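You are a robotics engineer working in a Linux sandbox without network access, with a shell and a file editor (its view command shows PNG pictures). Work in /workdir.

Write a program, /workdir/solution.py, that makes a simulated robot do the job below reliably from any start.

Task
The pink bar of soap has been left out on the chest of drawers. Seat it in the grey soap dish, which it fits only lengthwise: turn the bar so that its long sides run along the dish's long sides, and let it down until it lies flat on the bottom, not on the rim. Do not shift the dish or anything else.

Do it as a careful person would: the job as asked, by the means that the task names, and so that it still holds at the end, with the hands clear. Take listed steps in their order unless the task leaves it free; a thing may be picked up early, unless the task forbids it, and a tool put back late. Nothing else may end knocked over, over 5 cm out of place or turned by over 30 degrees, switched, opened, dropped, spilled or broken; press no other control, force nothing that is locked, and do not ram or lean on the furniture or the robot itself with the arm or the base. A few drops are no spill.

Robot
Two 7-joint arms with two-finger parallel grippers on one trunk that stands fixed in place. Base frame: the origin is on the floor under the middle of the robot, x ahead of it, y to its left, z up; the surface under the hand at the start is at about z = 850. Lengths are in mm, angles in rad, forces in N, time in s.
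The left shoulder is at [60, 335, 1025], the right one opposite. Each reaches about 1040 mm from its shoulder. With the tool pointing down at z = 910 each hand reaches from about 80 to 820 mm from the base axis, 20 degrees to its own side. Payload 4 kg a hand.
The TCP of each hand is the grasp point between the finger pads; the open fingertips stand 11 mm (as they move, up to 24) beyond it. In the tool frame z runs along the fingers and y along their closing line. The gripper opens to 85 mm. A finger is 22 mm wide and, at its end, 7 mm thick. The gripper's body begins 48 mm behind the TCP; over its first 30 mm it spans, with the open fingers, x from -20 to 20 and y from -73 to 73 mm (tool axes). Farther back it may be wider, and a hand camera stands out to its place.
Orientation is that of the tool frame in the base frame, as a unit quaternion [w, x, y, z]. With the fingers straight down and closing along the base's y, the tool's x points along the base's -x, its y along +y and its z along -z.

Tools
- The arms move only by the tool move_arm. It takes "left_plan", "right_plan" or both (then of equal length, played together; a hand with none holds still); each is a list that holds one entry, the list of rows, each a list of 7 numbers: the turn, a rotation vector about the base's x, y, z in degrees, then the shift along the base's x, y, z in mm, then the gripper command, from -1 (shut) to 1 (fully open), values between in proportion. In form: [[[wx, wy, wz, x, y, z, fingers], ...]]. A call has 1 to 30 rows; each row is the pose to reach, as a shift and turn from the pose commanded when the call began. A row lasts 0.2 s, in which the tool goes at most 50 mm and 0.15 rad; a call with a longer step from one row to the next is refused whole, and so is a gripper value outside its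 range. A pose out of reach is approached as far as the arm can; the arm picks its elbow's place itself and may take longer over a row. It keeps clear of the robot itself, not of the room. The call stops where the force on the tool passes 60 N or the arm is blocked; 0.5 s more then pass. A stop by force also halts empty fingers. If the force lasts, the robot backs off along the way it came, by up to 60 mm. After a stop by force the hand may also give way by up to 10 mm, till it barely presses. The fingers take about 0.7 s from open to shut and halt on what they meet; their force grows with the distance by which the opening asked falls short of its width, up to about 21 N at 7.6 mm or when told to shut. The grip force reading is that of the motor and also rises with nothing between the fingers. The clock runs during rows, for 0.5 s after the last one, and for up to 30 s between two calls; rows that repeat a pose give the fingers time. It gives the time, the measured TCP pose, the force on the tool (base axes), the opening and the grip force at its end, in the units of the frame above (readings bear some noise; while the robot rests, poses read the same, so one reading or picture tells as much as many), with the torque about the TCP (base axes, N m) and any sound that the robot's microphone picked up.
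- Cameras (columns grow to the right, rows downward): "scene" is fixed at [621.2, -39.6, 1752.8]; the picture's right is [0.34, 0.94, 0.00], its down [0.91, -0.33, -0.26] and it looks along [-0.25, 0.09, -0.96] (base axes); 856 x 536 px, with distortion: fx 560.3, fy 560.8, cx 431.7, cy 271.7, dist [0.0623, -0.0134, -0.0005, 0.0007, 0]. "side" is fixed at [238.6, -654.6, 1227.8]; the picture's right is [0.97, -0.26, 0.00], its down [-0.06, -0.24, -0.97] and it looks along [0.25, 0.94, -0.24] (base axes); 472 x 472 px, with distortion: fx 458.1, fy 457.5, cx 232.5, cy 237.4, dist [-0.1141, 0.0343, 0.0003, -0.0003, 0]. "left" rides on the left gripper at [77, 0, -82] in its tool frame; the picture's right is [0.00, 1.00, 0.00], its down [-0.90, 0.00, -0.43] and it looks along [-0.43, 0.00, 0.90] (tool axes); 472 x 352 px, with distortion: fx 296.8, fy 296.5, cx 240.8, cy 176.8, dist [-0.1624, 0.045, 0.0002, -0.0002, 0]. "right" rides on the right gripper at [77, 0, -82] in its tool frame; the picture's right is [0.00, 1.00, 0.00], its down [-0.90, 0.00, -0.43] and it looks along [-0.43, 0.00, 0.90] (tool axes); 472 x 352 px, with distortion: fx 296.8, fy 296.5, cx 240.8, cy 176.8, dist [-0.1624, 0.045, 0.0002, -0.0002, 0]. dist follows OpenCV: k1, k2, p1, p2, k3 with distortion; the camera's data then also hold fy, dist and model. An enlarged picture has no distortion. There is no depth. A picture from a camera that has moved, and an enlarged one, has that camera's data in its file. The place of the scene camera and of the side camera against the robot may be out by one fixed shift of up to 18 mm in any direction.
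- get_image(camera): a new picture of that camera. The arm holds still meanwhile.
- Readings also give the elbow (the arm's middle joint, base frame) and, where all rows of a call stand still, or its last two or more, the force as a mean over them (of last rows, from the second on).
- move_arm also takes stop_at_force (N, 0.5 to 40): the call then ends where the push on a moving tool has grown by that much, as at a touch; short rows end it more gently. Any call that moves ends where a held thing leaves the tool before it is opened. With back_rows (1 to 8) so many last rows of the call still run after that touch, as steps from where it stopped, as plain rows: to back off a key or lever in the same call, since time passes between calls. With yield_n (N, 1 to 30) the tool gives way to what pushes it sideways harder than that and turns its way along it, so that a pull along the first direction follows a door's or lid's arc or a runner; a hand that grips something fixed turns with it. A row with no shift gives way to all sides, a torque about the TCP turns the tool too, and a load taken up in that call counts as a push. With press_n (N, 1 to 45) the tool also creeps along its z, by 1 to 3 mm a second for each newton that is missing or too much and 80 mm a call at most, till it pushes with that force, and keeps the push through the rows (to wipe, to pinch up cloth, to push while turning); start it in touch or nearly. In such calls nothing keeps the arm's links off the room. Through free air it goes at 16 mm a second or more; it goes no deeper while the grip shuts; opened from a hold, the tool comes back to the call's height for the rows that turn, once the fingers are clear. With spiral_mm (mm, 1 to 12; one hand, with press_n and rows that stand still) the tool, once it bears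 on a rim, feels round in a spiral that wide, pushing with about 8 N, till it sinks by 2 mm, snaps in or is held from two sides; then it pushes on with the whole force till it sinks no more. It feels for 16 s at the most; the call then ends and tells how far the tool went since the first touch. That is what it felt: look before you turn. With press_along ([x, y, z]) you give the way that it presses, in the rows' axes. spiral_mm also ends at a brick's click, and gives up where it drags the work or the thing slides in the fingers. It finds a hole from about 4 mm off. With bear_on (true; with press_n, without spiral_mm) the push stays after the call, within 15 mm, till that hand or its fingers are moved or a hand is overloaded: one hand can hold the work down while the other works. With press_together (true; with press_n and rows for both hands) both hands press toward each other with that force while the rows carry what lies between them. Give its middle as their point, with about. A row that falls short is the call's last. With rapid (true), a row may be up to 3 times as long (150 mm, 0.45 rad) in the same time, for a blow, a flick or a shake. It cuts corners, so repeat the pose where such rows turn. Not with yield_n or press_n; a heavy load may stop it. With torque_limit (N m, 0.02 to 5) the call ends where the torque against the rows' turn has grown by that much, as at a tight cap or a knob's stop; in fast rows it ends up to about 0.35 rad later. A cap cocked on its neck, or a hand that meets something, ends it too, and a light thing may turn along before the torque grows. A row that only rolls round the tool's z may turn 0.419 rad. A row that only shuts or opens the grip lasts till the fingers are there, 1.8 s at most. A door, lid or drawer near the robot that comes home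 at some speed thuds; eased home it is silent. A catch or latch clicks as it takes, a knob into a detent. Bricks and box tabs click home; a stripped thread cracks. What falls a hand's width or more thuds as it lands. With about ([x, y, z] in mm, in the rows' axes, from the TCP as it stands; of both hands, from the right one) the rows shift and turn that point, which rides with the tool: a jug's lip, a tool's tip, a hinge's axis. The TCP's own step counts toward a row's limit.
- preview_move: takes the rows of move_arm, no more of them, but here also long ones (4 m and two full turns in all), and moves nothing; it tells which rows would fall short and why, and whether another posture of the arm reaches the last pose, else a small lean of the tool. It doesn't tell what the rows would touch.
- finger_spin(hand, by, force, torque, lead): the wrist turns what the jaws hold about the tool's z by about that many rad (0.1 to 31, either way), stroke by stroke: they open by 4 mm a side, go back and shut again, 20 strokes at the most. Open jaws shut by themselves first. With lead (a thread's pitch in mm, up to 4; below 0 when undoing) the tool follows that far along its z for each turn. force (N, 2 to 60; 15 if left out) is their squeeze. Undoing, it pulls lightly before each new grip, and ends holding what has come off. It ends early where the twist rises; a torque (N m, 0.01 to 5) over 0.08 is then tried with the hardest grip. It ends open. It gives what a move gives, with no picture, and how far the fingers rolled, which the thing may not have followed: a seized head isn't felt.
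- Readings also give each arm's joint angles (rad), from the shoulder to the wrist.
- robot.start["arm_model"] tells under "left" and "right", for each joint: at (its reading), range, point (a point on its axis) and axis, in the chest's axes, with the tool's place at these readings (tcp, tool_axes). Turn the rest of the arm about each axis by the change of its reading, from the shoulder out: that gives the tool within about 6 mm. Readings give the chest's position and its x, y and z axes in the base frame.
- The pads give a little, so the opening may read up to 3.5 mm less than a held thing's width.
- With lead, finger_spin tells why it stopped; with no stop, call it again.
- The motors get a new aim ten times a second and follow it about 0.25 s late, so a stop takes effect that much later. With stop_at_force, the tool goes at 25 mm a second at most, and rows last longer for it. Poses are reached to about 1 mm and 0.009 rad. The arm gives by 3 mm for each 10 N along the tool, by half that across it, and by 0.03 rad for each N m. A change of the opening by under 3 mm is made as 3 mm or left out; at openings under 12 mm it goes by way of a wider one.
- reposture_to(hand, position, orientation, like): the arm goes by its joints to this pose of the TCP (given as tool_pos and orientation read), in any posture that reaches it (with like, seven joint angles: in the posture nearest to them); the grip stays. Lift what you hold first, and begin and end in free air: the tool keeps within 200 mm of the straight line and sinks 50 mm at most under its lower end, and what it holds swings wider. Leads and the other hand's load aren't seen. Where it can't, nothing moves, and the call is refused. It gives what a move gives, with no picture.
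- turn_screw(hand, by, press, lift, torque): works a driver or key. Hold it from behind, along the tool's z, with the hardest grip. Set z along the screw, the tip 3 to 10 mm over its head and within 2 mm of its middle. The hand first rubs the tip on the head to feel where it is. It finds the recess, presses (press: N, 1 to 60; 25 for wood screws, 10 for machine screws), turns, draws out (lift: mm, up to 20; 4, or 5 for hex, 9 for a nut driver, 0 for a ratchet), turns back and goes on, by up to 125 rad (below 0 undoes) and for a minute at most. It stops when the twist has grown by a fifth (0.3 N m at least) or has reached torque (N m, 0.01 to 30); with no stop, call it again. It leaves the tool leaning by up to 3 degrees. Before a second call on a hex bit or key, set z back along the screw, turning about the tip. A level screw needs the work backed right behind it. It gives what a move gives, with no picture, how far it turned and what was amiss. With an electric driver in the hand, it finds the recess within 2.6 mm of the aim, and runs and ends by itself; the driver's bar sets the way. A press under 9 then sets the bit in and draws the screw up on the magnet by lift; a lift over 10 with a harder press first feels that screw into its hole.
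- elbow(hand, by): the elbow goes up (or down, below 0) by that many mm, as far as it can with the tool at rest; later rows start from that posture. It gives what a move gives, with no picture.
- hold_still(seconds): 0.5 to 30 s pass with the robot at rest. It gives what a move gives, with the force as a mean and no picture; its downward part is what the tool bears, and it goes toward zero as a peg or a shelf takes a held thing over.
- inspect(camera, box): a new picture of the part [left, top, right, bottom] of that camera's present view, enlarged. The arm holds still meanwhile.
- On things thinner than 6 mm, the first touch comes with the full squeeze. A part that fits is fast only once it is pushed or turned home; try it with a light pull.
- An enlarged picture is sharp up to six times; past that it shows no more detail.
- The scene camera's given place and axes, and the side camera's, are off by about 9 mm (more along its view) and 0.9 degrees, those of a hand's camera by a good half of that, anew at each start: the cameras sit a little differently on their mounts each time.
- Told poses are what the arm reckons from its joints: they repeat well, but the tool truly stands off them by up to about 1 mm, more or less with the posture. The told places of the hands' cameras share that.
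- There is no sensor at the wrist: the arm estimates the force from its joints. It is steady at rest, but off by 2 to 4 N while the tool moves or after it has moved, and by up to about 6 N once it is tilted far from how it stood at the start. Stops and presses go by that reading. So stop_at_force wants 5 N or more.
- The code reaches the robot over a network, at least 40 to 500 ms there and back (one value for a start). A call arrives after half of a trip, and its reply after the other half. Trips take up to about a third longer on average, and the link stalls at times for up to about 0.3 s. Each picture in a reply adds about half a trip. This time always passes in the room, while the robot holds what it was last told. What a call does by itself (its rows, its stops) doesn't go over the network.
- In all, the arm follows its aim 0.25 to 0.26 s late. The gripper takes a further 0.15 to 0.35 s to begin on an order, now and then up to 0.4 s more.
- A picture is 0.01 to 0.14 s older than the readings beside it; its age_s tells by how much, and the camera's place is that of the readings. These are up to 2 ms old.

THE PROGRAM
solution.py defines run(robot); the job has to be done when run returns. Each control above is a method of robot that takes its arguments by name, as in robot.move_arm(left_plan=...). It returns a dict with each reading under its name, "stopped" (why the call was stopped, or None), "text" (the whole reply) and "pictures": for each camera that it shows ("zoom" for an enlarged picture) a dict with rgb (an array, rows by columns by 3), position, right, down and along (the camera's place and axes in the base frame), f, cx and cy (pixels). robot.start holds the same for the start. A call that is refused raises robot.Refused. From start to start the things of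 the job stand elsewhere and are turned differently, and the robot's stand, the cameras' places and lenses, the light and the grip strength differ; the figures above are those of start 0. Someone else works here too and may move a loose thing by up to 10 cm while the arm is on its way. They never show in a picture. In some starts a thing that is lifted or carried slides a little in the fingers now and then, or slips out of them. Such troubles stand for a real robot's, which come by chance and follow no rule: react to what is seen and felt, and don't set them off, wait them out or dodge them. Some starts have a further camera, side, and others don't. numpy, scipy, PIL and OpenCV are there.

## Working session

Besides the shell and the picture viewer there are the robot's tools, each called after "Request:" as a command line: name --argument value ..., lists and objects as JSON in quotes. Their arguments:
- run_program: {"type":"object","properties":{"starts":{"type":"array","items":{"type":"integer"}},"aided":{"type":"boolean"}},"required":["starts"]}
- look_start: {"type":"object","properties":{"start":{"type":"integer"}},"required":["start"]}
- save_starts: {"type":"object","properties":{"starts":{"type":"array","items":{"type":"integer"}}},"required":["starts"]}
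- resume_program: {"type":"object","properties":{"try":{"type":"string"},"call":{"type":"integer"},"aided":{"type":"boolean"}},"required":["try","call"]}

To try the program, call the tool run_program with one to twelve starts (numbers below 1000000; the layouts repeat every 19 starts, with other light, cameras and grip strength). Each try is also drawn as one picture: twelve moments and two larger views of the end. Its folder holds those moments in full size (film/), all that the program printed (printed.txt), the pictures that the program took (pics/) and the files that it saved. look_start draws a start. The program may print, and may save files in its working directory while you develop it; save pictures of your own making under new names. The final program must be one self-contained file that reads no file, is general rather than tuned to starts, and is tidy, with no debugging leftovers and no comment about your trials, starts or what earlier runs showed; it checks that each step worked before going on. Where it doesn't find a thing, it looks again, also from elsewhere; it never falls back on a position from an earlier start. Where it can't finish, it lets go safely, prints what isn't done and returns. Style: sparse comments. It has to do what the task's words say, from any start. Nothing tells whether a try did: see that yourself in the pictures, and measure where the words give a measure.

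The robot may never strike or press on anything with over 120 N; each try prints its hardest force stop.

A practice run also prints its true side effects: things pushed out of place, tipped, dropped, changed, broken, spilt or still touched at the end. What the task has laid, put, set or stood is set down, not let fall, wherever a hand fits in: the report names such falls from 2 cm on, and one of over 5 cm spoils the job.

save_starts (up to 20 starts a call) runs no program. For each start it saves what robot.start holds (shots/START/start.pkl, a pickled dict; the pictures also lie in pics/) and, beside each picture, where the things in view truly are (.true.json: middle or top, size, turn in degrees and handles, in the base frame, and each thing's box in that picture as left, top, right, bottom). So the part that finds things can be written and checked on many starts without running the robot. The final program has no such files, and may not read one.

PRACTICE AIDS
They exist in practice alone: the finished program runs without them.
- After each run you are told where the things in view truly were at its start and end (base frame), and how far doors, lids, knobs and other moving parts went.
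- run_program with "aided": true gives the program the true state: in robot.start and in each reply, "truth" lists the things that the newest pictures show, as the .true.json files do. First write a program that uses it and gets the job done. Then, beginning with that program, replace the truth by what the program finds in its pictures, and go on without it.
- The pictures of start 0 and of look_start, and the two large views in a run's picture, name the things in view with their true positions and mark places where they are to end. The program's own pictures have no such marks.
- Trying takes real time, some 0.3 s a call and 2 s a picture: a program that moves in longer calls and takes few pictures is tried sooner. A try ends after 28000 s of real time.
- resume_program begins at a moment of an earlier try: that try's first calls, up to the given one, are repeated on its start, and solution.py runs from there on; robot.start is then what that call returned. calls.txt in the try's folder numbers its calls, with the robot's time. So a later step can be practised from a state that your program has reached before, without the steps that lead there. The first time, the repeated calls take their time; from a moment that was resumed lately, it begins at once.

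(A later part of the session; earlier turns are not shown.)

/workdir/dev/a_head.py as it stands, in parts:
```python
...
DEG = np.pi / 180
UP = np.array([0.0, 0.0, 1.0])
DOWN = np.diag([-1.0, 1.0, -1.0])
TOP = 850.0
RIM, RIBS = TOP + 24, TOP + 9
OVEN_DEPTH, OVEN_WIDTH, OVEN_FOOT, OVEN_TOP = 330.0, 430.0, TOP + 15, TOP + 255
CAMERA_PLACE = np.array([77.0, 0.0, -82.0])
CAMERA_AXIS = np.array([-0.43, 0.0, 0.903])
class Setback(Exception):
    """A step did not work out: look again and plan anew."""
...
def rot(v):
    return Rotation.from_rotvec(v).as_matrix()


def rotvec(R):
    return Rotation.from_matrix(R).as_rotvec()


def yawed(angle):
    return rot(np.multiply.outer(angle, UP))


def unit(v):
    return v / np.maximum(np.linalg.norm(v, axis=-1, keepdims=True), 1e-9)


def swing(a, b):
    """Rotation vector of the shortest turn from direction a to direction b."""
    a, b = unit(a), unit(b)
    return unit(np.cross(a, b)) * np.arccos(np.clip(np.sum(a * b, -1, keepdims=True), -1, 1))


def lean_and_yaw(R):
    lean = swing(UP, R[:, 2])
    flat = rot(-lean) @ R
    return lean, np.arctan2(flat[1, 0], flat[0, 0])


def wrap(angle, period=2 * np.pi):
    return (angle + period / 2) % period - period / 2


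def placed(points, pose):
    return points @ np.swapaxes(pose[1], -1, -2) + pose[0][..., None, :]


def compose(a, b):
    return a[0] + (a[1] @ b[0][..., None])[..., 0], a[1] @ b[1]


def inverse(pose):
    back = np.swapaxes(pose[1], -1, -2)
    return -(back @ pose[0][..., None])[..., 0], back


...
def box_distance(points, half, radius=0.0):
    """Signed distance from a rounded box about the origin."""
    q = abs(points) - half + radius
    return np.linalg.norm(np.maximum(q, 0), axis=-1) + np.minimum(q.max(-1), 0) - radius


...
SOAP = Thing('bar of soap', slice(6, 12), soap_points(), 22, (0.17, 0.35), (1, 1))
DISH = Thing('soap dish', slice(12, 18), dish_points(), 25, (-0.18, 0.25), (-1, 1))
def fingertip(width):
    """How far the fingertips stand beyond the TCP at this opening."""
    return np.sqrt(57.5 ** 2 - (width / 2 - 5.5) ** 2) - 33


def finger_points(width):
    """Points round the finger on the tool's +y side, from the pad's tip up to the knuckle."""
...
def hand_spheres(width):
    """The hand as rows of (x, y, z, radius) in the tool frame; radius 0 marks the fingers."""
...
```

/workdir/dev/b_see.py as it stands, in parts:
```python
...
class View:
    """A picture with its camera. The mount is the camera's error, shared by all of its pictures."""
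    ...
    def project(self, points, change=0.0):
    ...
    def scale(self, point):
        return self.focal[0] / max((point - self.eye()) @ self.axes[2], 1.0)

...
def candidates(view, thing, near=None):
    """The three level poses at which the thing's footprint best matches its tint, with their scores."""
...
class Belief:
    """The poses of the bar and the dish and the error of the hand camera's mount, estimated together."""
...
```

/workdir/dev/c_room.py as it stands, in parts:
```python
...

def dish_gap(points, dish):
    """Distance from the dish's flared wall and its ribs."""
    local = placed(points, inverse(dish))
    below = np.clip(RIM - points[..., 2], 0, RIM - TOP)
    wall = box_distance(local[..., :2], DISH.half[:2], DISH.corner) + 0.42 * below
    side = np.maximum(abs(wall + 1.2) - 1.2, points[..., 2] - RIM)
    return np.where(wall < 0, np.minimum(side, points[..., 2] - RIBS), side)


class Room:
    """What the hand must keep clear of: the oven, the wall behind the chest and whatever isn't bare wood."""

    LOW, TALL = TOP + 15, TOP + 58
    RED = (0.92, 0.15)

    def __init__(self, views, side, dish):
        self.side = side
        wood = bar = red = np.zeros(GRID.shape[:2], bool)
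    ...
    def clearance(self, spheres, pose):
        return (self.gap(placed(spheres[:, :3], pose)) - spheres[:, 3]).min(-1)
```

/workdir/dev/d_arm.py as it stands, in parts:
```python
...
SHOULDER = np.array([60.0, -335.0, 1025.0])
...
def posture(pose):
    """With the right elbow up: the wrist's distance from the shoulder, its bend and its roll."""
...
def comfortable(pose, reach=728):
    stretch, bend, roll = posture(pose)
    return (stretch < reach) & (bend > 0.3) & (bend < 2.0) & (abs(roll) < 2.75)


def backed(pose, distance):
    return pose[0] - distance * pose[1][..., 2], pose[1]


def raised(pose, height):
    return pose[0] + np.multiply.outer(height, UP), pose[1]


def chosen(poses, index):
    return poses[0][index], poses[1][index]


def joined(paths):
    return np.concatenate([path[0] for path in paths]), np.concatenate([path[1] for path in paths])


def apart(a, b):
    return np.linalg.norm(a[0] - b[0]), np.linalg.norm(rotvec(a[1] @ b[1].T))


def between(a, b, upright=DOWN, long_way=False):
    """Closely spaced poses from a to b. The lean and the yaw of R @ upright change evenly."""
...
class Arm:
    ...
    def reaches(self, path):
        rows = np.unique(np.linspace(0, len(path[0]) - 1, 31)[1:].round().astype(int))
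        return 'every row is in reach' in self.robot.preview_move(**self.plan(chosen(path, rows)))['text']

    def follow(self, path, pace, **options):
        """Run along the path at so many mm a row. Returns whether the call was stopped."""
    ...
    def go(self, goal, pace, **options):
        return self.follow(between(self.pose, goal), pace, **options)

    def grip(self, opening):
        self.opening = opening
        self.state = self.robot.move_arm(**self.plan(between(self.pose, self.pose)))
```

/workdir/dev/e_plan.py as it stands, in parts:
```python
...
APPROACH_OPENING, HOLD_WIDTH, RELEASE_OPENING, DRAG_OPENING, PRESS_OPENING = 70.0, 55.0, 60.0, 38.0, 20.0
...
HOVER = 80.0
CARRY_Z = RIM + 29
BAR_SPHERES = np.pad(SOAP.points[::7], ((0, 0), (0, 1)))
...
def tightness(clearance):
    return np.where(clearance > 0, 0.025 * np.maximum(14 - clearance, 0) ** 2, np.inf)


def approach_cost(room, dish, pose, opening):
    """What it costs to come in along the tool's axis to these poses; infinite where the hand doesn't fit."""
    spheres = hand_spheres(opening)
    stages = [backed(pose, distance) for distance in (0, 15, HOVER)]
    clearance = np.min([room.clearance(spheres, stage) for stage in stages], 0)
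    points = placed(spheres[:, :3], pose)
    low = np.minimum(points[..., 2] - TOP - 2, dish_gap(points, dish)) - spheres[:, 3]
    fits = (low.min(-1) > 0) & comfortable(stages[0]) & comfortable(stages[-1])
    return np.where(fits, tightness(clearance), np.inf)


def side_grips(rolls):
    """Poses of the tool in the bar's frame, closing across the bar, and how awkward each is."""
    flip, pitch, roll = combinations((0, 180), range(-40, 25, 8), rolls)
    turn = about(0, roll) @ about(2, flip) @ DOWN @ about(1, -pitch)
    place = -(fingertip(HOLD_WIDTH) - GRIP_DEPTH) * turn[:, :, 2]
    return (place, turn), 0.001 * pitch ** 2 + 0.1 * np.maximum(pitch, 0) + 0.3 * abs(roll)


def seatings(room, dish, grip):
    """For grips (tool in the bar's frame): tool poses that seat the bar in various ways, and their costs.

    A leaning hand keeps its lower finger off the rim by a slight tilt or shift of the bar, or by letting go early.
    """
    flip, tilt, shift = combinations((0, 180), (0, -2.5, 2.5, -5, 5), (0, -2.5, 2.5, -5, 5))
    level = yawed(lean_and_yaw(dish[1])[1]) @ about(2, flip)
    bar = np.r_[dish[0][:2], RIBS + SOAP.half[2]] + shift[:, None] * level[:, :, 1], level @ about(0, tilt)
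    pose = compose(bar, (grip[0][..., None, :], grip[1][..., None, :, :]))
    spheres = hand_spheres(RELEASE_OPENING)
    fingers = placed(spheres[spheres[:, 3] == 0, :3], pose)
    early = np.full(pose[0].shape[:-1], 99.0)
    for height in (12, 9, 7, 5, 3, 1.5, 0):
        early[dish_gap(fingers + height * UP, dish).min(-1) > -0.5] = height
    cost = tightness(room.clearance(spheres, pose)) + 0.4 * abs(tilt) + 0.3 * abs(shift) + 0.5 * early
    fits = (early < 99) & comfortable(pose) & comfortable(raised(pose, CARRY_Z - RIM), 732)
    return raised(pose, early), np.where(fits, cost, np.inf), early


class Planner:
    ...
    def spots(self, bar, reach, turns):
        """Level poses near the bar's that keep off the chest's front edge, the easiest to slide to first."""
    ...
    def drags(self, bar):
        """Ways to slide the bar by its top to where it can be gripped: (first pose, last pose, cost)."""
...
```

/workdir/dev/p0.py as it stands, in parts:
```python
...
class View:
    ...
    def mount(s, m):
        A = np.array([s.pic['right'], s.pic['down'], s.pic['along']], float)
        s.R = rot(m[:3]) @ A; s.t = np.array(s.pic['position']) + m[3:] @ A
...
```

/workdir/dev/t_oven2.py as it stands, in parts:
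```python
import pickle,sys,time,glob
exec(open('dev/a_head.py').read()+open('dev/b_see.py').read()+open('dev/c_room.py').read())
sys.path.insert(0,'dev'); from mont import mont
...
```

```bash
cd /workdir/dev; python3 - <<'E'
import re
s=open('c_room.py').read()
a=s.index('def dish_gap'); b=s.index('class Room')
s=s[:a]+'''def dish_gap(points, dish, hollow=True):
    """Least distance of a group of points from the dish. Its first point decides on which side of the wall it is."""
    z = points[..., 2]
    local = placed(points.reshape(-1, 3), inverse(dish)).reshape(points.shape)
    wall = box_distance(local[..., :2], DISH.half[:2], DISH.corner) + 0.42 * np.clip(RIM - z, 0, RIM - TOP)
    within = np.minimum(np.maximum(-wall - 2.4, z - RIM), z - RIBS)
    return np.where(hollow & (wall[..., :1] < 0), within, np.maximum(wall, z - RIM)).min(-1)


def finger_gap(pose, opening, dish):
    finger = finger_points(opening)
    return np.minimum(*(dish_gap(placed(finger * [1, side, 1], pose), dish) for side in (-1, 1)))


'''+s[b:]
s=s.replace('''        return (self.gap(placed(spheres[:, :3], pose)) - spheres[:, 3]).min(-1)
''','''        return (self.gap(placed(spheres[:, :3], pose)) - spheres[:, 3]).min(-1)


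def headroom(spheres, pose):
    return (placed(spheres[:, :3], pose)[..., 2] - spheres[:, 3]).min(-1) - TOP
''')
open('c_room.py','w').write(s)
s=open('e_plan.py').read()
s=s.replace('''    points = placed(spheres[:, :3], pose)
    low = np.minimum(points[..., 2] - TOP - 2, dish_gap(points, dish)) - spheres[:, 3]
    fits = (low.min(-1) > 0) & comfortable(stages[0]) & comfortable(stages[-1])
    return np.where(fits, tightness(clearance), np.inf)''','''    fits = (headroom(spheres, pose) > 2) & comfortable(stages[0]) & comfortable(stages[-1])
    return np.where(fits, tightness(clearance) + tightness(4 * finger_gap(pose, opening, dish) + 4), np.inf)''')
s=s.replace('''    spheres = hand_spheres(RELEASE_OPENING)
    fingers = placed(spheres[spheres[:, 3] == 0, :3], pose)
''','')
s=s.replace("early[dish_gap(fingers + height * UP, dish).min(-1) > -0.5] = height","early[finger_gap(raised(pose, height), RELEASE_OPENING, dish) > -0.5] = height")
s=s.replace("cost = tightness(room.clearance(spheres, pose)) + 0.4 * abs(tilt) + 0.3 * abs(shift) + 0.5 * early","cost = tightness(room.clearance(hand_spheres(RELEASE_OPENING), pose))\n    cost += 0.4 * abs(tilt) + 0.3 * abs(shift) + 0.5 * early")
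open('e_plan.py','w').write(s)
E
cat > f_job.py <<'E'
# ---------------------------------------------------------------- the job

SURVEY_Z = TOP + 425
SEARCH_SPOTS = [(470, 50), (640, 50), (520, 230), (470, -150), (680, -150), (650, 230)]


def viewpoint(eye, target, yaw):
    """The tool pose that aims the hand camera at the target from the eye, or from as near to it as the arm gets."""
    eye, level = np.r_[eye, SURVEY_Z], yawed(yaw * DEG) @ DOWN
    while True:
        turn = rot(swing(level @ CAMERA_AXIS, np.r_[target, TOP] - eye)) @ level
        pose = eye - turn @ CAMERA_PLACE, turn
        if posture(pose)[0] < 700:
            return pose
        eye[:2] += 10 * unit(SHOULDER[:2] - eye[:2])


def tilt(pose):
    return np.arccos(min(abs(pose[1][2, 2]), 1))


class Job:
    def __init__(self, robot):
        self.robot = robot
        self.arm = Arm(robot, 'right')
        self.belief = Belief()
        self.room = self.side = None
        self.held = None
        self.handled = self.may_be_rolled = False

    # -------- looking

    def picture(self, box=None):
        finger = finger_points(self.arm.width)
        hidden = [placed(finger * [1, side, 1], self.arm.pose) for side in (-1, 1)]
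        if box is None:
            return View(self.robot.get_image(camera='right')['pictures']['right'], self.belief.mount, hidden)
        return View(self.robot.inspect(camera='right', box=box)['pictures']['zoom'], self.belief.mount, hidden)

    def sight(self, view, thing, near=None):
        """Find the thing in this picture and fit it in an enlarged one."""
        spread = Belief.ANYHOW if thing is SOAP and self.handled else Belief.FLAT
        for guess, score in candidates(view, thing, near):
            uv = view.project(placed(thing.points, guess))
            margin = 24 * view.scale(guess[0])
            low, high = np.maximum(uv.min(0) - margin, 0), np.minimum(uv.max(0) + margin, view.size)
            if score > 0.9 and self.belief.observe(self.picture(np.r_[low, high].astype(int).tolist()),
                                                   thing, guess, spread):
                return True
        return False

    def rough_places(self):
        """Where to look: where the things were last seen, or else where the scene camera shows them."""
        scene = View(self.robot.get_image(camera='scene')['pictures']['scene'], np.zeros(6))
        places = {thing: pose[0][:2] for thing, pose in self.belief.poses.items()}
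        for thing in (SOAP, DISH):
            found = candidates(scene, thing)
            if found and found[0][1] > 1.45:
                places[thing] = found[0][0][0][:2]
        return places

    def survey(self):
        """Look from above, from two sides at least, till the bar, the dish and the oven are found."""
        self.rise()
        places, views, seen = self.rough_places(), [], set()

        def look(eye, target, yaw):
            self.move(viewpoint(eye, target, yaw))
            views.append(self.picture())
            for thing in (SOAP, DISH):
                if self.sight(views[-1], thing):
                    seen.add(thing)
                    places[thing] = self.belief.poses[thing][0][:2]

        for spot in np.array(SEARCH_SPOTS, float):
            if len(places) < 2:
                look(spot - [120, 40], spot, -30)
        if len(places) == 2:
            look(places[SOAP] - [140, 70], places[SOAP] + [50, 0], -20)
            middle = np.array([(places[SOAP][0] + places[DISH][0]) / 2, max(places[SOAP][1], places[DISH][1])])
            look(middle - [0, 70], middle - [0, 10], -95)
        for thing in (SOAP, DISH):
            for spot in np.array([places[thing]] * (thing in places) + SEARCH_SPOTS, float):
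                if thing not in seen:
                    look(spot - [70, 70], spot, -50)
            if thing not in seen:
                self.belief.poses.pop(thing, None)
                raise Setback(f'the {thing.name} is nowhere to be seen')
        least = max(places[SOAP][1] + 25, places[DISH][1] + 40)
        for x in (None, 450, 600):
            if self.side is None:
                if x:
                    look((x, least - 90), (x, least + 10), -90)
                self.side = oven_side(views, least)
        if self.side is None:
            raise Setback('the side of the oven could not be made out')
        self.room = Room(views, self.side, self.belief.poses[DISH])

    def look_at_load(self):
        """Measure the bar in the fingers and the dish under it. Returns whether the dish was found."""
        view, belief = self.picture(), self.belief
        belief.poses.pop(SOAP, None)
        loose = np.array([8, 0.7, 6, 3 * DEG, 12 * DEG, 1 * DEG])
        guess = compose(self.arm.pose, self.held)
        if not belief.observe(view, SOAP, guess, loose, guess[1], 0.4):
            raise Setback('the bar is not seen between the fingers')
        self.held = compose(inverse(self.arm.pose), belief.poses[SOAP])
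        view.hidden.append(placed(SOAP.points, belief.poses[SOAP]))
        before = belief.poses[DISH]
        guesses = [before] + [guess for guess, _ in candidates(view, DISH, before[0])]
        return any(belief.observe(view, DISH, guess, Belief.FLAT, least=0.2) for guess in guesses)

    # -------- moving

    def gaps(self, path):
        spheres, dish = hand_spheres(self.arm.width), self.belief.poses.get(DISH)
        if self.room is None:
            return headroom(spheres, path) + TOP - OVEN_TOP
        gap = np.minimum(self.room.clearance(spheres, path), headroom(spheres, path) - 20)
        if self.held is not None:
            bar = compose(path, self.held)
            gap = np.minimum(gap, np.minimum(self.room.clearance(BAR_SPHERES, bar), headroom(BAR_SPHERES, bar)))
            gap = np.minimum(gap, dish_gap(placed(SOAP.points, bar), dish, hollow=False))
        return gap

    def move(self, goal):
        """Go through free air, the slower the closer to things, by the first route that keeps clear."""
        start = self.arm.pose
        loaded = self.held is not None
        wanted = min(25, self.gaps(joined([(p[None], R[None]) for p, R in (start, goal)])).min()) - 1
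        routes = []
        for lift, shift, upright in itertools.product((0, 10, 45) if loaded else (0, 50, 110), (0, 25, 60, 110, 170),
                                                      (self.held[1], DOWN) if loaded else (DOWN,)):
            first, last = ((pose[0] + [0, -shift, lift], pose[1]) for pose in (start, goal))
            for long_way in (False, True):
                path = joined([between(start, first), between(first, last, upright, long_way), between(last, goal)])
                stretch, _, roll = posture(path)
                if stretch.max() < 734 and abs(np.diff(roll)).max() < 1:
                    gap = self.gaps(path)
                    cost = max(wanted - gap.min(), 0) + shift / 100 + lift / (5 if loaded else 100)
                    if gap.min() > min(wanted, 0):
                        routes.append((cost, path, gap))
                    break
        for _, path, gap in sorted(routes, key=lambda route: route[0])[:6]:
            if self.arm.reaches(path):
                near = np.array([gap[max(i - 10, 0):i + 20].min() for i in range(len(gap))])
                stopped = self.arm.follow(path, np.clip(4 + 0.7 * near, 4, 16 if loaded else 30))
                distance, angle = apart(self.arm.pose, goal)
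                if stopped or distance > 6 or angle > 3 * DEG:
                    raise Setback('the arm stopped on its way')
                return
        raise Setback('there is no clear route')

    def feel(self, goal, force=6):
        """Go slowly and stop at a touch. Returns by how much the tool is short of the goal."""
        self.arm.go(goal, 5, stop_at_force=force)
        return apart(self.arm.pose, goal)[0]

    def rise(self):
        place, turn = self.arm.pose
        if place[2] < TOP + 70:
            self.arm.go(backed((place, turn), HOVER), 8)
        if self.room is None and place[2] < OVEN_TOP + 60:
            self.arm.go((np.r_[place[:2], OVEN_TOP + 60], turn), 30)

    def park_left(self):
        left = Arm(self.robot, 'left')
        place, turn = left.pose
        height = max(place[2], OVEN_TOP + 100)
        left.go((np.r_[place[:2], height], turn), 30)
        left.go((np.array([230, 400, height + 20]), turn), 30)

    def close_in(self, pose, opening):
        """Hover behind a pose that is planned on the bar, look again and return the pose put right."""
        self.move(backed(pose, HOVER))
        self.arm.grip(opening)
        before = self.belief.poses[SOAP]
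        if not self.sight(self.picture(), SOAP, before[0]):
            raise Setback('the bar is no longer where it was')
        now = self.belief.poses[SOAP]
        turn = yawed(wrap(lean_and_yaw(now[1])[1] - lean_and_yaw(before[1])[1], np.pi))
        pose = now[0] + turn @ (pose[0] - before[0]), turn @ pose[1]
        if np.linalg.norm(now[0] - before[0]) > 8 or self.room.clearance(hand_spheres(opening), pose) < -1:
            raise Setback('the bar has moved')
        self.arm.go(backed(pose, 45), 8)
        return pose

    # -------- handling

    def drag(self, planner):
        """Slide the bar, under two fingertips, to where the hand fits round it."""
        ways = planner.drags(self.belief.poses[SOAP])
        if not ways:
            raise Setback('the hand does not fit round the bar')
        first, last, _ = ways[0]
        self.touch_top(first, DRAG_OPENING)
        goal = self.arm.pose[0] + last[0] - first[0], last[1]
        self.arm.go(goal, 4, press_n=6, press_along=[0, 0, -1])
        self.arm.go(raised(self.arm.pose, 15), 5)
        self.may_be_rolled = True

    def touch_top(self, pose, opening):
        pose = self.close_in(pose, opening)
        self.handled = True
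        if self.feel(raised(pose, 8)) > 3:
            raise Setback('the fingers met something above the bar')
        self.feel(raised(pose, -6), 5)

    def press_level(self, planner):
        """Press on the bar with a fingertip on each side of its middle, which rolls it flat."""
        bar = self.belief.poses[SOAP]
        grips, awkward = side_grips((0,))
        heel = np.c_[-8 * np.sign(grips[1][:, 2, 0]), 0 * awkward, 0 * awkward + fingertip(PRESS_OPENING)]
        press = SOAP.half[2] * UP - (grips[1] @ heel[..., None])[..., 0], grips[1]
        poses = compose((bar[0], yawed(lean_and_yaw(bar[1])[1])), press)
        cost = approach_cost(self.room, planner.dish, poses, PRESS_OPENING) + awkward
        self.may_be_rolled = False
        if np.isfinite(cost.min()):
            self.touch_top(chosen(poses, cost.argmin()), PRESS_OPENING)
            self.arm.go(self.arm.pose, 5, press_n=8, press_along=[0, 0, -1])
            self.arm.go(raised(self.arm.pose, 15), 5)

    def check_grip(self):
        if not 50 < self.arm.width < 59:
            raise Setback('the bar is not in the fingers')

    def pick(self, grasp):
        grasp = self.close_in(grasp, APPROACH_OPENING)
        bar, self.handled = self.belief.poses[SOAP], True
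        if self.feel(grasp, 8) > 3:
            raise Setback('the fingers met something beside the bar')
        self.arm.grip(0)
        self.check_grip()
        place, turn = compose(inverse(self.arm.pose), bar)
        self.held = place * [1, 0, 1], rot(swing(turn[:, 0], turn[:, 0] * [1, 0, 1])) @ turn
        self.arm.go(raised(self.arm.pose, max(CARRY_Z - bar[0][2], 15)), 8)
        self.check_grip()

    def seat(self, planned):
        """Carry the bar over the dish, line the two up by sight and let it down."""
        goal, early = planned, 0
        for round_ in range(6):
            height = CARRY_Z - compose(goal, self.held)[0][2]
            if round_ and max(np.array(apart(self.arm.pose, raised(goal, height))) / (6, 4 * DEG)) < 1:
                break
            self.move(raised(goal, height))
            self.check_grip()
            if not self.look_at_load():
                raise Setback('the dish is no longer where it was')
            poses, costs, gaps = seatings(self.room, self.belief.poses[DISH], inverse(self.held))
            costs += 3 * np.linalg.norm(rotvec(poses[1] @ goal[1].T), axis=1)
            if not np.isfinite(costs.min()):
                raise Setback('the bar cannot be seated with this grip')
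            goal, early = chosen(poses, costs.argmin()), gaps[costs.argmin()]
        else:
            raise Setback('the bar could not be lined up with the dish')
        self.arm.go(raised(goal, 22), 4)
        self.feel(raised(goal, 0 if early else -2), 5)
        if self.arm.pose[0][2] > goal[0][2] + 6:
            self.arm.go(raised(self.arm.pose, 25), 5)
            raise Setback('the bar caught on the dish')
        self.release()

    def release(self):
        self.belief.poses[SOAP], self.held = compose(self.arm.pose, self.held), None
        self.arm.grip(RELEASE_OPENING)
        self.arm.go(backed(self.arm.pose, 15), 3)
        self.rise()

    def let_go(self):
        """After a setback: set down what is held on the nearest free spot, and draw back."""
        if self.held is not None and self.arm.width > 45:
            planner = Planner(self.room, self.belief.poses[DISH])
            for spot, _ in planner.spots(compose(self.arm.pose, self.held), 200, (0, -40, 40))[:200]:
                pose = compose(spot, inverse(self.held))
                if approach_cost(self.room, planner.dish, pose, APPROACH_OPENING) < 2:
                    try:
                        self.move(raised(pose, CARRY_Z - spot[0][2]))
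                        break
                    except Setback:
                        continue
            self.feel(raised(self.arm.pose, TOP + 10 - compose(self.arm.pose, self.held)[0][2]), 5)
            self.release()
        self.may_be_rolled |= self.held is not None
        self.held = None
        if self.arm.opening == 0:
            self.arm.grip(APPROACH_OPENING)
        self.rise()

    def seating(self):
        """Whether the bar is down in the dish lengthwise, and whether it lies flat."""
        place, turn = compose(inverse(self.belief.poses[DISH]), self.belief.poses[SOAP])
        inside = abs(place[0]) < 12 and abs(place[1]) < 10 and abs(turn[1, 0]) < np.sin(12 * DEG)
        return inside and place[2] + TOP + DISH.half[2] < RIBS + SOAP.half[2] + 4, tilt((place, turn)) < 7 * DEG

    def step(self):
        """Look, and do what is next. Returns whether the job is done."""
        self.survey()
        inside, flat = self.seating()
        if inside and flat and not self.may_be_rolled:
            return True
        bar, planner = self.belief.poses[SOAP], Planner(self.room, self.belief.poses[DISH])
        grasps = planner.grasps(bar)
        if inside:
            self.press_level(planner)
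        elif not grasps:
            self.drag(planner)
        else:
            if self.may_be_rolled and bar[0][2] < TOP + 19:
                self.press_level(planner)
                self.rise()
            self.pick(grasps[0][0])
            self.seat(grasps[0][1])
            self.sight(self.picture(), SOAP, self.belief.poses[DISH][0])
        return False


def run(robot):
    job = Job(robot)
    job.park_left()
    for _ in range(10):
        try:
            if job.step():
                print('The bar of soap lies flat in the dish.')
                return
        except (Setback, robot.Refused) as why:
            print(f'Setback: {why}.')
            job.let_go()
    print('Not done: the bar of soap was not seen lying flat in the dish.')
E
cat > z_dev.py <<'E'


# ================================================================ development harness
import pickle, time, traceback
np.set_printoptions(precision=1, suppress=True, linewidth=200)
LOG = []; TRUTH = {}; JOB = []


class Spy:
    def __init__(s, r):
        s.r = r; s.start = r.start; s.Refused = r.Refused; s.last = r.start; s.note(r.start); s.n = 0
    def note(s, reply):
        for t in reply.get('truth') or []: TRUTH[t['name']] = t
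    def __getattr__(s, name):
        def call(**kw):
            out = getattr(s.r, name)(**kw); s.note(out); s.n += 1
            if name == 'move_arm':
                s.last = out
                if VERBOSE > 1: print('      mv', s.n, out['time'], out['right_tool_pos'], out['right_ft_force'], out['right_gripper_width'], (out['stopped'] or '')[:30], 'q7 %.2f/%.2f' % (out['right_joint angles'][6], posture(Arm.pose.fget(type('A', (), dict(state=out, hand='right'))))[2]))
            if name in ('get_image', 'inspect'):
                LOG.append(dict(tag=kw['camera'] + ('z' if name == 'inspect' else '') + str(s.n), pic=list(out['pictures'].values())[0], last={k: v for k, v in s.last.items() if k != 'pictures'}, truth=out.get('truth'), held=JOB[0].held if JOB else None, mount=JOB[0].belief.mount.copy() if JOB else None))
            return out
        return call


def brief(t): return f"{np.array(t['centre']).astype(int)} y{t['yaw']:.0f} t{t['tilt']}"
_observe = Belief.observe
def observe(self, view, thing, guess, *a, **k):
    ok = _observe(self, view, thing, guess, *a, **k)
    LOG[-1].setdefault('fits', []).append((thing.name, ok, self.poses[thing] if ok else guess, self.mount.copy()))
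    t = TRUTH.get(thing.name)
    if ok and t and VERBOSE:
        p = self.poses[thing]
        print('   ', LOG[-1]['tag'], thing.name[-4:], 'err', p[0] - t['centre'], '%.1f' % (wrap(lean_and_yaw(p[1])[1] - t['yaw'] * DEG, np.pi) / DEG), 'tilt %.1f/%d' % (tilt(p) / DEG, t['tilt']), 'z %d' % t['centre'][2])
    elif VERBOSE and not ok: print('   ', LOG[-1]['tag'], thing.name[-4:], 'no fit')
    return ok
Belief.observe = observe
_side = oven_side
def oven_side(views, least):
    y = _side(views, least); t = TRUTH.get('mini oven temperature dial')
    pickle.dump((views, least, t and t['centre'][1] - 33), open('oven.pkl', 'wb')) if False else None
    LOG[-1]['oven'] = (least, y, t and t['centre'][1] - 33, JOB[0].belief.mount.copy())
    if VERBOSE: print('    oven', y, t and t['centre'][1] - 33)
    return t['centre'][1] - 33 if CHEAT_OVEN else y
def wrap_method(name):
    f = getattr(Job, name)
    def g(self, *a, **k):
        try: return f(self, *a, **k)
        finally:
            if VERBOSE: print(' ', name, 't%.0f' % self.arm.state['time'], 'w', self.arm.width, *[brief(TRUTH[n]) for n in ('bar of soap', 'soap dish') if n in TRUTH])
    setattr(Job, name, g)
for _n in ('drag', 'press_level', 'pick', 'seat', 'let_go'): wrap_method(_n)
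_init = Job.__init__
def init(self, robot): _init(self, robot); JOB[:] = [self]
Job.__init__ = init
_run = run
def run(robot):
    t0 = time.process_time()
    try: (EXPERIMENT or _run)(Spy(robot))
    except Exception: traceback.print_exc(limit=-4, file=__import__('sys').stdout)
    print('cpu %.0f' % (time.process_time() - t0))
    pickle.dump(LOG, open('log.pkl', 'wb'))
EXPERIMENT = None
E
cat > build.sh <<'E'
#!/bin/bash
# build.sh            -> final solution.py ;  build.sh VERBOSE CHEAT [experiment.py] -> with harness
cd /workdir/dev
cat a_head.py b_see.py c_room.py d_arm.py e_plan.py f_job.py > ../solution.py
if [ -n "$1" ]; then cat z_dev.py >> ../solution.py; echo "VERBOSE, CHEAT_OVEN = $1, $2" >> ../solution.py; [ -n "$3" ] && cat $3 >> ../solution.py; fi
python3 -m py_compile ../solution.py
E
chmod +x build.sh; ./build.sh 2 1; cd ..; python3 dev/t_plan.py
```

```text
0   drag 10.1 cam_up  36 roll   0 reach 425 q7 1.8 [20. -0. -0.] 45 then 3.8 0.7s
1 cost 0.9 cam_up  24 roll   0 reach 409 q7 1.1 clr 14 | cam_up  24 roll   0 reach 671 q7 2.2 clr 69 shift 0.0 early -0.0 0.2s
2 cost 2.7 cam_up  32 roll   0 reach 469 q7 1.6 clr 14 | cam_up  32 roll   0 reach 561 q7 -1.6 clr 37 shift -0.0 early 1.5 0.2s
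3 cost 2.8 cam_up  32 roll   0 reach 667 q7 1.6 clr 23 | cam_up  32 roll   0 reach 624 q7 -1.3 clr 11 shift 0.0 early 1.5 0.2s
4 cost 1.2 cam_up   0 roll   0 reach 601 q7 -1.2 clr 7 | cam_up   0 roll   0 reach 620 q7 -1.0 clr 33 shift 0.0 early -0.0 0.2s
5 cost 7.7 cam_up   8 roll  12 reach 692 q7 2.1 clr 9 | cam_up   8 roll  14 reach 724 q7 1.5 clr 50 shift -5.0 early 1.5 0.2s
5   drag 15.2 cam_up  30 roll   0 reach 590 q7 0.7 [10. -0. -0.] -0 then 7.2 0.3s
6 cost 2.0 cam_up  32 roll   0 reach 679 q7 0.6 clr 14 | cam_up  32 roll   0 reach 688 q7 1.3 clr 16 shift -0.0 early 1.5 0.2s
7   drag 12.3 cam_up  36 roll   0 reach 565 q7 1.1 [10.  0. -0.] -30 then 5.3 0.4s
8   drag 6.3 cam_up  36 roll   0 reach 692 q7 1.3 [ -0. -30.  -0.] -0 then 1.7 0.5s
9 cost 1.0 cam_up  16 roll   0 reach 694 q7 -1.0 clr 10 | cam_up  16 roll   0 reach 719 q7 -2.1 clr 16 shift 0.0 early -0.0 0.2s
10 cost 1.2 cam_up  -8 roll   0 reach 603 q7 -2.2 clr 15 | cam_up  -8 roll   0 reach 652 q7 -1.1 clr 30 shift 0.0 early -0.0 0.2s
11 cost 3.7 cam_up  24 roll   4 reach 537 q7 1.9 clr 10 | cam_up  24 roll   4 reach 507 q7 -0.6 clr 58 shift -2.5 early -0.0 0.2s
12 cost 0.5 cam_up  16 roll   0 reach 505 q7 -0.5 clr 16 | cam_up  16 roll   0 reach 625 q7 -1.5 clr 38 shift 0.0 early -0.0 0.2s
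13 cost 3.3 cam_up  24 roll   4 reach 526 q7 2.0 clr 9 | cam_up  24 roll   4 reach 703 q7 2.2 clr 23 shift 2.5 early -0.0 0.2s
14 cost 0.1 cam_up   0 roll   0 reach 653 q7 -0.6 clr 36 | cam_up   0 roll   0 reach 630 q7 -0.3 clr 46 shift 0.0 early -0.0 0.2s
15 cost 2.5 cam_up  32 roll   0 reach 593 q7 2.3 clr 12 | cam_up  32 roll   0 reach 524 q7 0.3 clr 16 shift 0.0 early 1.5 0.2s
16 cost 0.4 cam_up   0 roll   0 reach 506 q7 -2.0 clr 27 | cam_up   0 roll   0 reach 685 q7 -0.5 clr 57 shift 0.0 early -0.0 0.2s
17 cost 0.6 cam_up  24 roll   0 reach 608 q7 1.9 clr 18 | cam_up  24 roll   0 reach 637 q7 1.6 clr 23 shift -0.0 early -0.0 0.2s
18 cost 3.6 cam_up   0 roll   4 reach 678 q7 2.4 clr 5 | cam_up   0 roll   4 reach 633 q7 1.2 clr 53 shift 0.0 early -0.0 0.2s
```

Request:
run_program --starts '[14]' --aided true

```text
start 14: the program ran to its end; ended at 84 s after 68 calls; force stops 0; side effects: none; picture: runs/009_start14/film.png
truly, at the start (base frame, mm): bar of soap middle [506.0, 113.0, 865.0], turned 10.0 degrees; soap dish middle [578.0, -22.0, 862.0], turned -167.0 degrees; mini oven temperature dial middle [333.0, 258.0, 1042.0], turned to -0.0 degrees (shut 0.0, open 270.0); mini oven timer dial middle [333.0, 258.0, 944.0], turned to 0.0 degrees (shut 0.0, open 270.0); polymer clay bear middle [401.0, -71.0, 857.0], turned -100.0 degrees; small baking tin middle [400.0, -36.0, 857.0], turned 90.0 degrees; polymer clay heart middle [399.0, -1.0, 857.0], turned -100.0 degrees; mini oven door middle [347.0, 479.0, 993.0], turned to -0.0 degrees (shut 0.0, open 88.0); dial middle [600.0, -166.0, 898.0], turned to 0.0 degrees (shut 0.0, open 355.0); kitchen timer middle [600.0, -166.0, 867.0], turned -90.0 degrees
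truly, at the end (base frame, mm): bar of soap middle [581.0, -20.0, 874.0], turned 14.0 degrees; soap dish middle [578.0, -22.0, 862.0], turned -167.0 degrees; mini oven temperature dial middle [333.0, 258.0, 1042.0], turned to -0.0 degrees (shut 0.0, open 270.0); mini oven door middle [347.0, 479.0, 993.0], turned to -0.0 degrees (shut 0.0, open 88.0); dial middle [600.0, -166.0, 898.0], turned to 0.0 degrees (shut 0.0, open 355.0); mini oven plug middle [788.0, 50.0, 1050.0], turned -90.0 degrees; kitchen timer middle [600.0, -166.0, 867.0], turned -90.0 degrees; mini oven timer dial middle [333.0, 258.0, 944.0], turned to 0.0 degrees (shut 0.0, open 270.0); polymer clay bear middle [401.0, -71.0, 857.0], turned -100.0 degrees; small baking tin middle [400.0, -36.0, 857.0], turned 90.0 degrees; polymer clay heart middle [399.0, -1.0, 857.0], turned -100.0 degrees; mini oven cord middle [743.0, 122.0, 890.0]
truly, parts that move: mini oven temperature dial turns from 0 (shut) to 270 (open) degrees: -0 at the start, -0 to -0 on the way, -0 at the end; mini oven timer dial turns from 0 (shut) to 270 (open) degrees: 0 at the start, 0 to 0 on the way, 0 at the end; mini oven door turns from 0 (shut) to 88 (open) degrees: -0 at the start, -0 to -0 on the way, -0 at the end; dial turns from 0 (shut) to 355 (open) degrees: 0 at the start, 0 to 0 on the way, 0 at the end; top chest drawer slides from 0 (shut) to 393 (open) mm: 0 at the start, 0 to 0 on the way, 0 at the end; second chest drawer slides from 0 (shut) to 393 (open) mm: 0 at the start, 0 to 0 on the way, 0 at the end
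3 28.9 [505.8, 112.2, 961.3] [1.8, 0.1, 1.8] 70.8  q7 -0.43/-0.62
  let_go t29 w 70.8 [446 103 865] y3 t0 [578 -22 862] y-167 t0
      mv 26 35.3 [392.1, 55.8, 1190.1] [1.8, 0.3, 2.3] 70.8  q7 2.13/2.14
    rightz28 soap err [ 0.   0.7 -0.8] -0.5 tilt 7.2/0 z 865
    rightz29 dish no fit
    rightz30 dish err [ 0.1 -0.7  0.2] 0.1 tilt 0.2/0 z 862
      mv 32 40.1 [509.0, 15.2, 1163.6] [3.1, 1.0, 1.9] 70.8  q7 1.19/1.14
    rightz34 soap err [-0.6  0.1  1. ] -0.0 tilt 11.0/0 z 865
    rightz35 dish err [-0.  -1.2  0.1] 0.1 tilt 0.3/0 z 862
      mv 37 45.6 [443.4, 121.2, 960.4] [0.0, 0.0, 3.4] 70.8  q7 -0.68/-0.89
      mv 38 46.4 [443.6, 121.0, 960.1] [-0.1, 0.1, 3.3] 70.8  q7 -0.68/-0.88
    rightz40 soap err [-0.4  0.4  1. ] 0.0 tilt 10.7/0 z 865
      mv 41 48.7 [444.9, 114.7, 925.1] [-0.7, -1.6, 1.8] 70.8  q7 -0.67/-0.89
      mv 42 51.3 [444.7, 106.2, 881.2] [-0.3, -0.4, 1.2] 70.8  q7 -0.66/-0.90
      mv 43 53.2 [444.8, 106.2, 881.7] [-0.2, -0.3, 0.7] 53.5  q7 -0.66/-0.90
      mv 44 54.9 [444.8, 106.7, 918.8] [0.3, -0.6, -0.2] 53.5  q7 -0.66/-0.89
  pick t55 w 53.5 [446 104 902] y3 t0 [578 -22 862] y-167 t0
      mv 46 58.9 [578.2, -23.0, 918.5] [-0.7, 0.5, 0.5] 53.5  q7 -0.11/-0.32
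    right47 soap err [-1.7 -0.8 -1.5] -1.3 tilt 6.8/10 z 901
    right47 dish err [ 0.5 -0.4  0.3] 0.3 tilt 0.3/0 z 862
      mv 49 61.3 [577.0, -22.0, 922.2] [0.4, -0.1, 0.0] 53.5  q7 -0.11/-0.35
    right50 soap err [-0.9 -1.  -1.8] -1.5 tilt 0.8/10 z 905
    right50 dish err [ 0.7 -0.3  0.5] 0.2 tilt 0.3/0 z 862
      mv 51 62.9 [576.1, -20.5, 914.9] [-0.1, 0.4, 0.5] 53.5  q7 -0.12/-0.37
      mv 52 64.8 [577.1, -21.1, 893.8] [1.1, 0.7, 3.7] 53.5 stopped in row 5 (right hand): q7 -0.12/-0.39
      mv 53 66.0 [577.1, -21.2, 893.7] [0.5, 0.8, 3.0] 59.6  q7 -0.12/-0.39
      mv 54 67.7 [575.3, -20.8, 909.3] [0.2, 0.4, 0.5] 59.6  q7 -0.13/-0.38
      mv 55 70.5 [565.1, -19.0, 988.2] [0.5, -0.6, 1.2] 59.6  q7 -0.16/-0.38
  seat t70 w 59.6 [581 -20 874] y14 t0 [578 -22 862] y-167 t0
    rightz57 soap err [-0.4 -0.9  1. ] -0.6 tilt 0.1/0 z 874
      mv 60 77.6 [514.0, -85.4, 1189.5] [1.4, 1.0, 3.1] 59.6  q7 2.48/2.50
    rightz62 soap err [-0.5 -0.4  1. ] -0.4 tilt 0.3/0 z 874
    rightz63 dish err [-0.2 -0.1 -0. ] 0.1 tilt 0.3/0 z 862
      mv 65 82.5 [576.8, -109.1, 1164.9] [0.6, 0.7, 0.8] 59.6  q7 1.38/1.35
    rightz67 soap err [-0.5 -0.5  0.9] -0.4 tilt 0.7/0 z 874
    rightz68 dish err [-0.1 -0.2 -0. ] 0.1 tilt 0.2/0 z 862
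The bar of soap lies flat in the dish.
cpu 10
```

```bash
cd /workdir; head -22 runs/009_start14/printed.txt; ls runs | tail -3
```

```text
      mv 1 1.3 [354.2, -126.7, 1189.7] [-0.1, -0.1, 0.0] 85.3  q7 2.54/2.53
      mv 2 3.7 [354.2, -126.8, 1189.7] [0.6, -0.1, 0.4] 85.3  q7 2.54/2.53
      mv 5 7.0 [451.6, 65.1, 1189.7] [0.5, 0.5, 2.8] 85.3  q7 2.18/2.19
    rightz7 soap err [-5.3 -0.  -0. ] -0.6 tilt 0.1/0 z 865
    rightz8 dish err [-5.9 -0.3  0.1] 0.1 tilt 0.1/0 z 862
      mv 10 11.6 [532.6, 24.2, 1164.9] [1.3, 1.1, 2.4] 85.3  q7 1.17/1.13
    rightz12 soap err [-0.   0.3 -0.2] -0.7 tilt 0.1/0 z 865
    rightz13 dish err [-0.  -0.9  0.3] 0.1 tilt 0.1/0 z 862
    oven None 225.0
      mv 15 16.6 [506.5, 113.9, 960.3] [0.7, -0.5, 1.4] 85.3  q7 -0.43/-0.62
      mv 16 17.8 [506.0, 113.4, 960.0] [0.4, 0.9, 2.1] 69.9  q7 -0.43/-0.61
    rightz18 soap err [ 0.1 -0.2 -0.2] -0.3 tilt 0.2/0 z 865
      mv 19 20.1 [506.4, 113.1, 925.0] [1.5, 0.5, 2.1] 69.9  q7 -0.42/-0.62
      mv 20 22.7 [506.6, 112.5, 880.6] [0.3, 1.0, 1.9] 70.3  q7 -0.39/-0.62
      mv 21 24.5 [506.4, 112.3, 880.8] [-0.1, 0.0, 0.5] 0.0  q7 -0.39/-0.62
  pick t24 w 0.0 [446 103 865] y3 t0 [578 -22 862] y-167 t0
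Setback: the bar is not in the fingers.
      mv 22 26.1 [506.4, 112.3, 880.7] [-0.1, 0.0, 0.6] 70.8  q7 -0.39/-0.62
      mv 23 28.9 [505.8, 112.2, 961.3] [1.8, 0.1, 1.8] 70.8  q7 -0.43/-0.62
  let_go t29 w 70.8 [446 103 865] y3 t0 [578 -22 862] y-167 t0
      mv 26 35.3 [392.1, 55.8, 1190.1] [1.8, 0.3, 2.3] 70.8  q7 2.13/2.14
    rightz28 soap err [ 0.   0.7 -0.8] -0.5 tilt 7.2/0 z 865
006_start23
006_start24
009_start14
```

View /workdir/runs/009_start14/film.png

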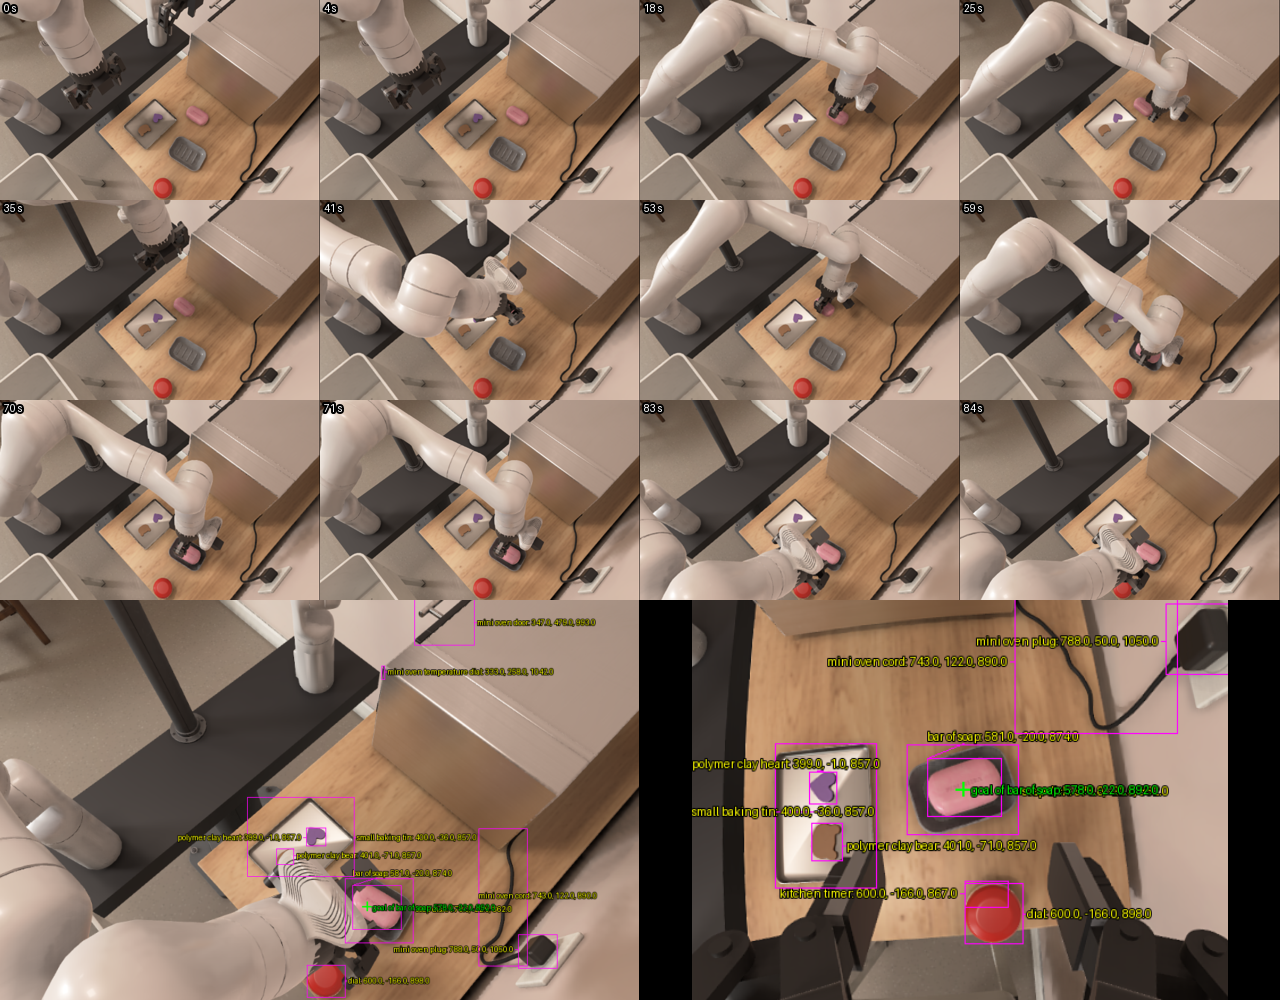

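```bash
cd /workdir/dev; cat > x_orbit.py <<'E'
def EXPERIMENT(robot):
    job = Job(robot); job.park_left(); job.survey()
    for thing, dist in ((SOAP, 240), (DISH, 260)):
        c = job.belief.poses[thing][0].copy()
        for az in (150, 180, -170, -100, -70, -40, -10, 20, 90):
            for el, d in ((25, dist + 30), (45, dist), (68, dist), (88, dist + 150)):
                if thing is DISH and el < 40: continue
                a = az * DEG; out = np.array([np.cos(a) * np.cos(el * DEG), np.sin(a) * np.cos(el * DEG), np.sin(el * DEG)])
                level = yawed(a + np.pi) @ DOWN
                R = rot(swing(level @ CAMERA_AXIS, -out)) @ level
                pose = c + d * out - R @ CAMERA_PLACE, R
                if not comfortable(pose) or job.room.clearance(hand_spheres(85), pose) < 25 or headroom(hand_spheres(85), pose) < 60: continue
                try: job.move(pose)
                except Setback as e: print(az, el, e); continue
                v = job.picture(); uv = v.project(placed(thing.points, job.belief.poses[thing])); m = 10 * v.scale(c)
                job.picture(np.r_[np.maximum(uv.min(0) - m, 0), np.minimum(uv.max(0) + m, v.size)].astype(int).tolist())
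                LOG[-1]['orbit'] = (thing.name, az, el)
    print(sum('orbit' in l for l in LOG))
E
./build.sh 0 1 x_orbit.py
```

```text
(no output)
```

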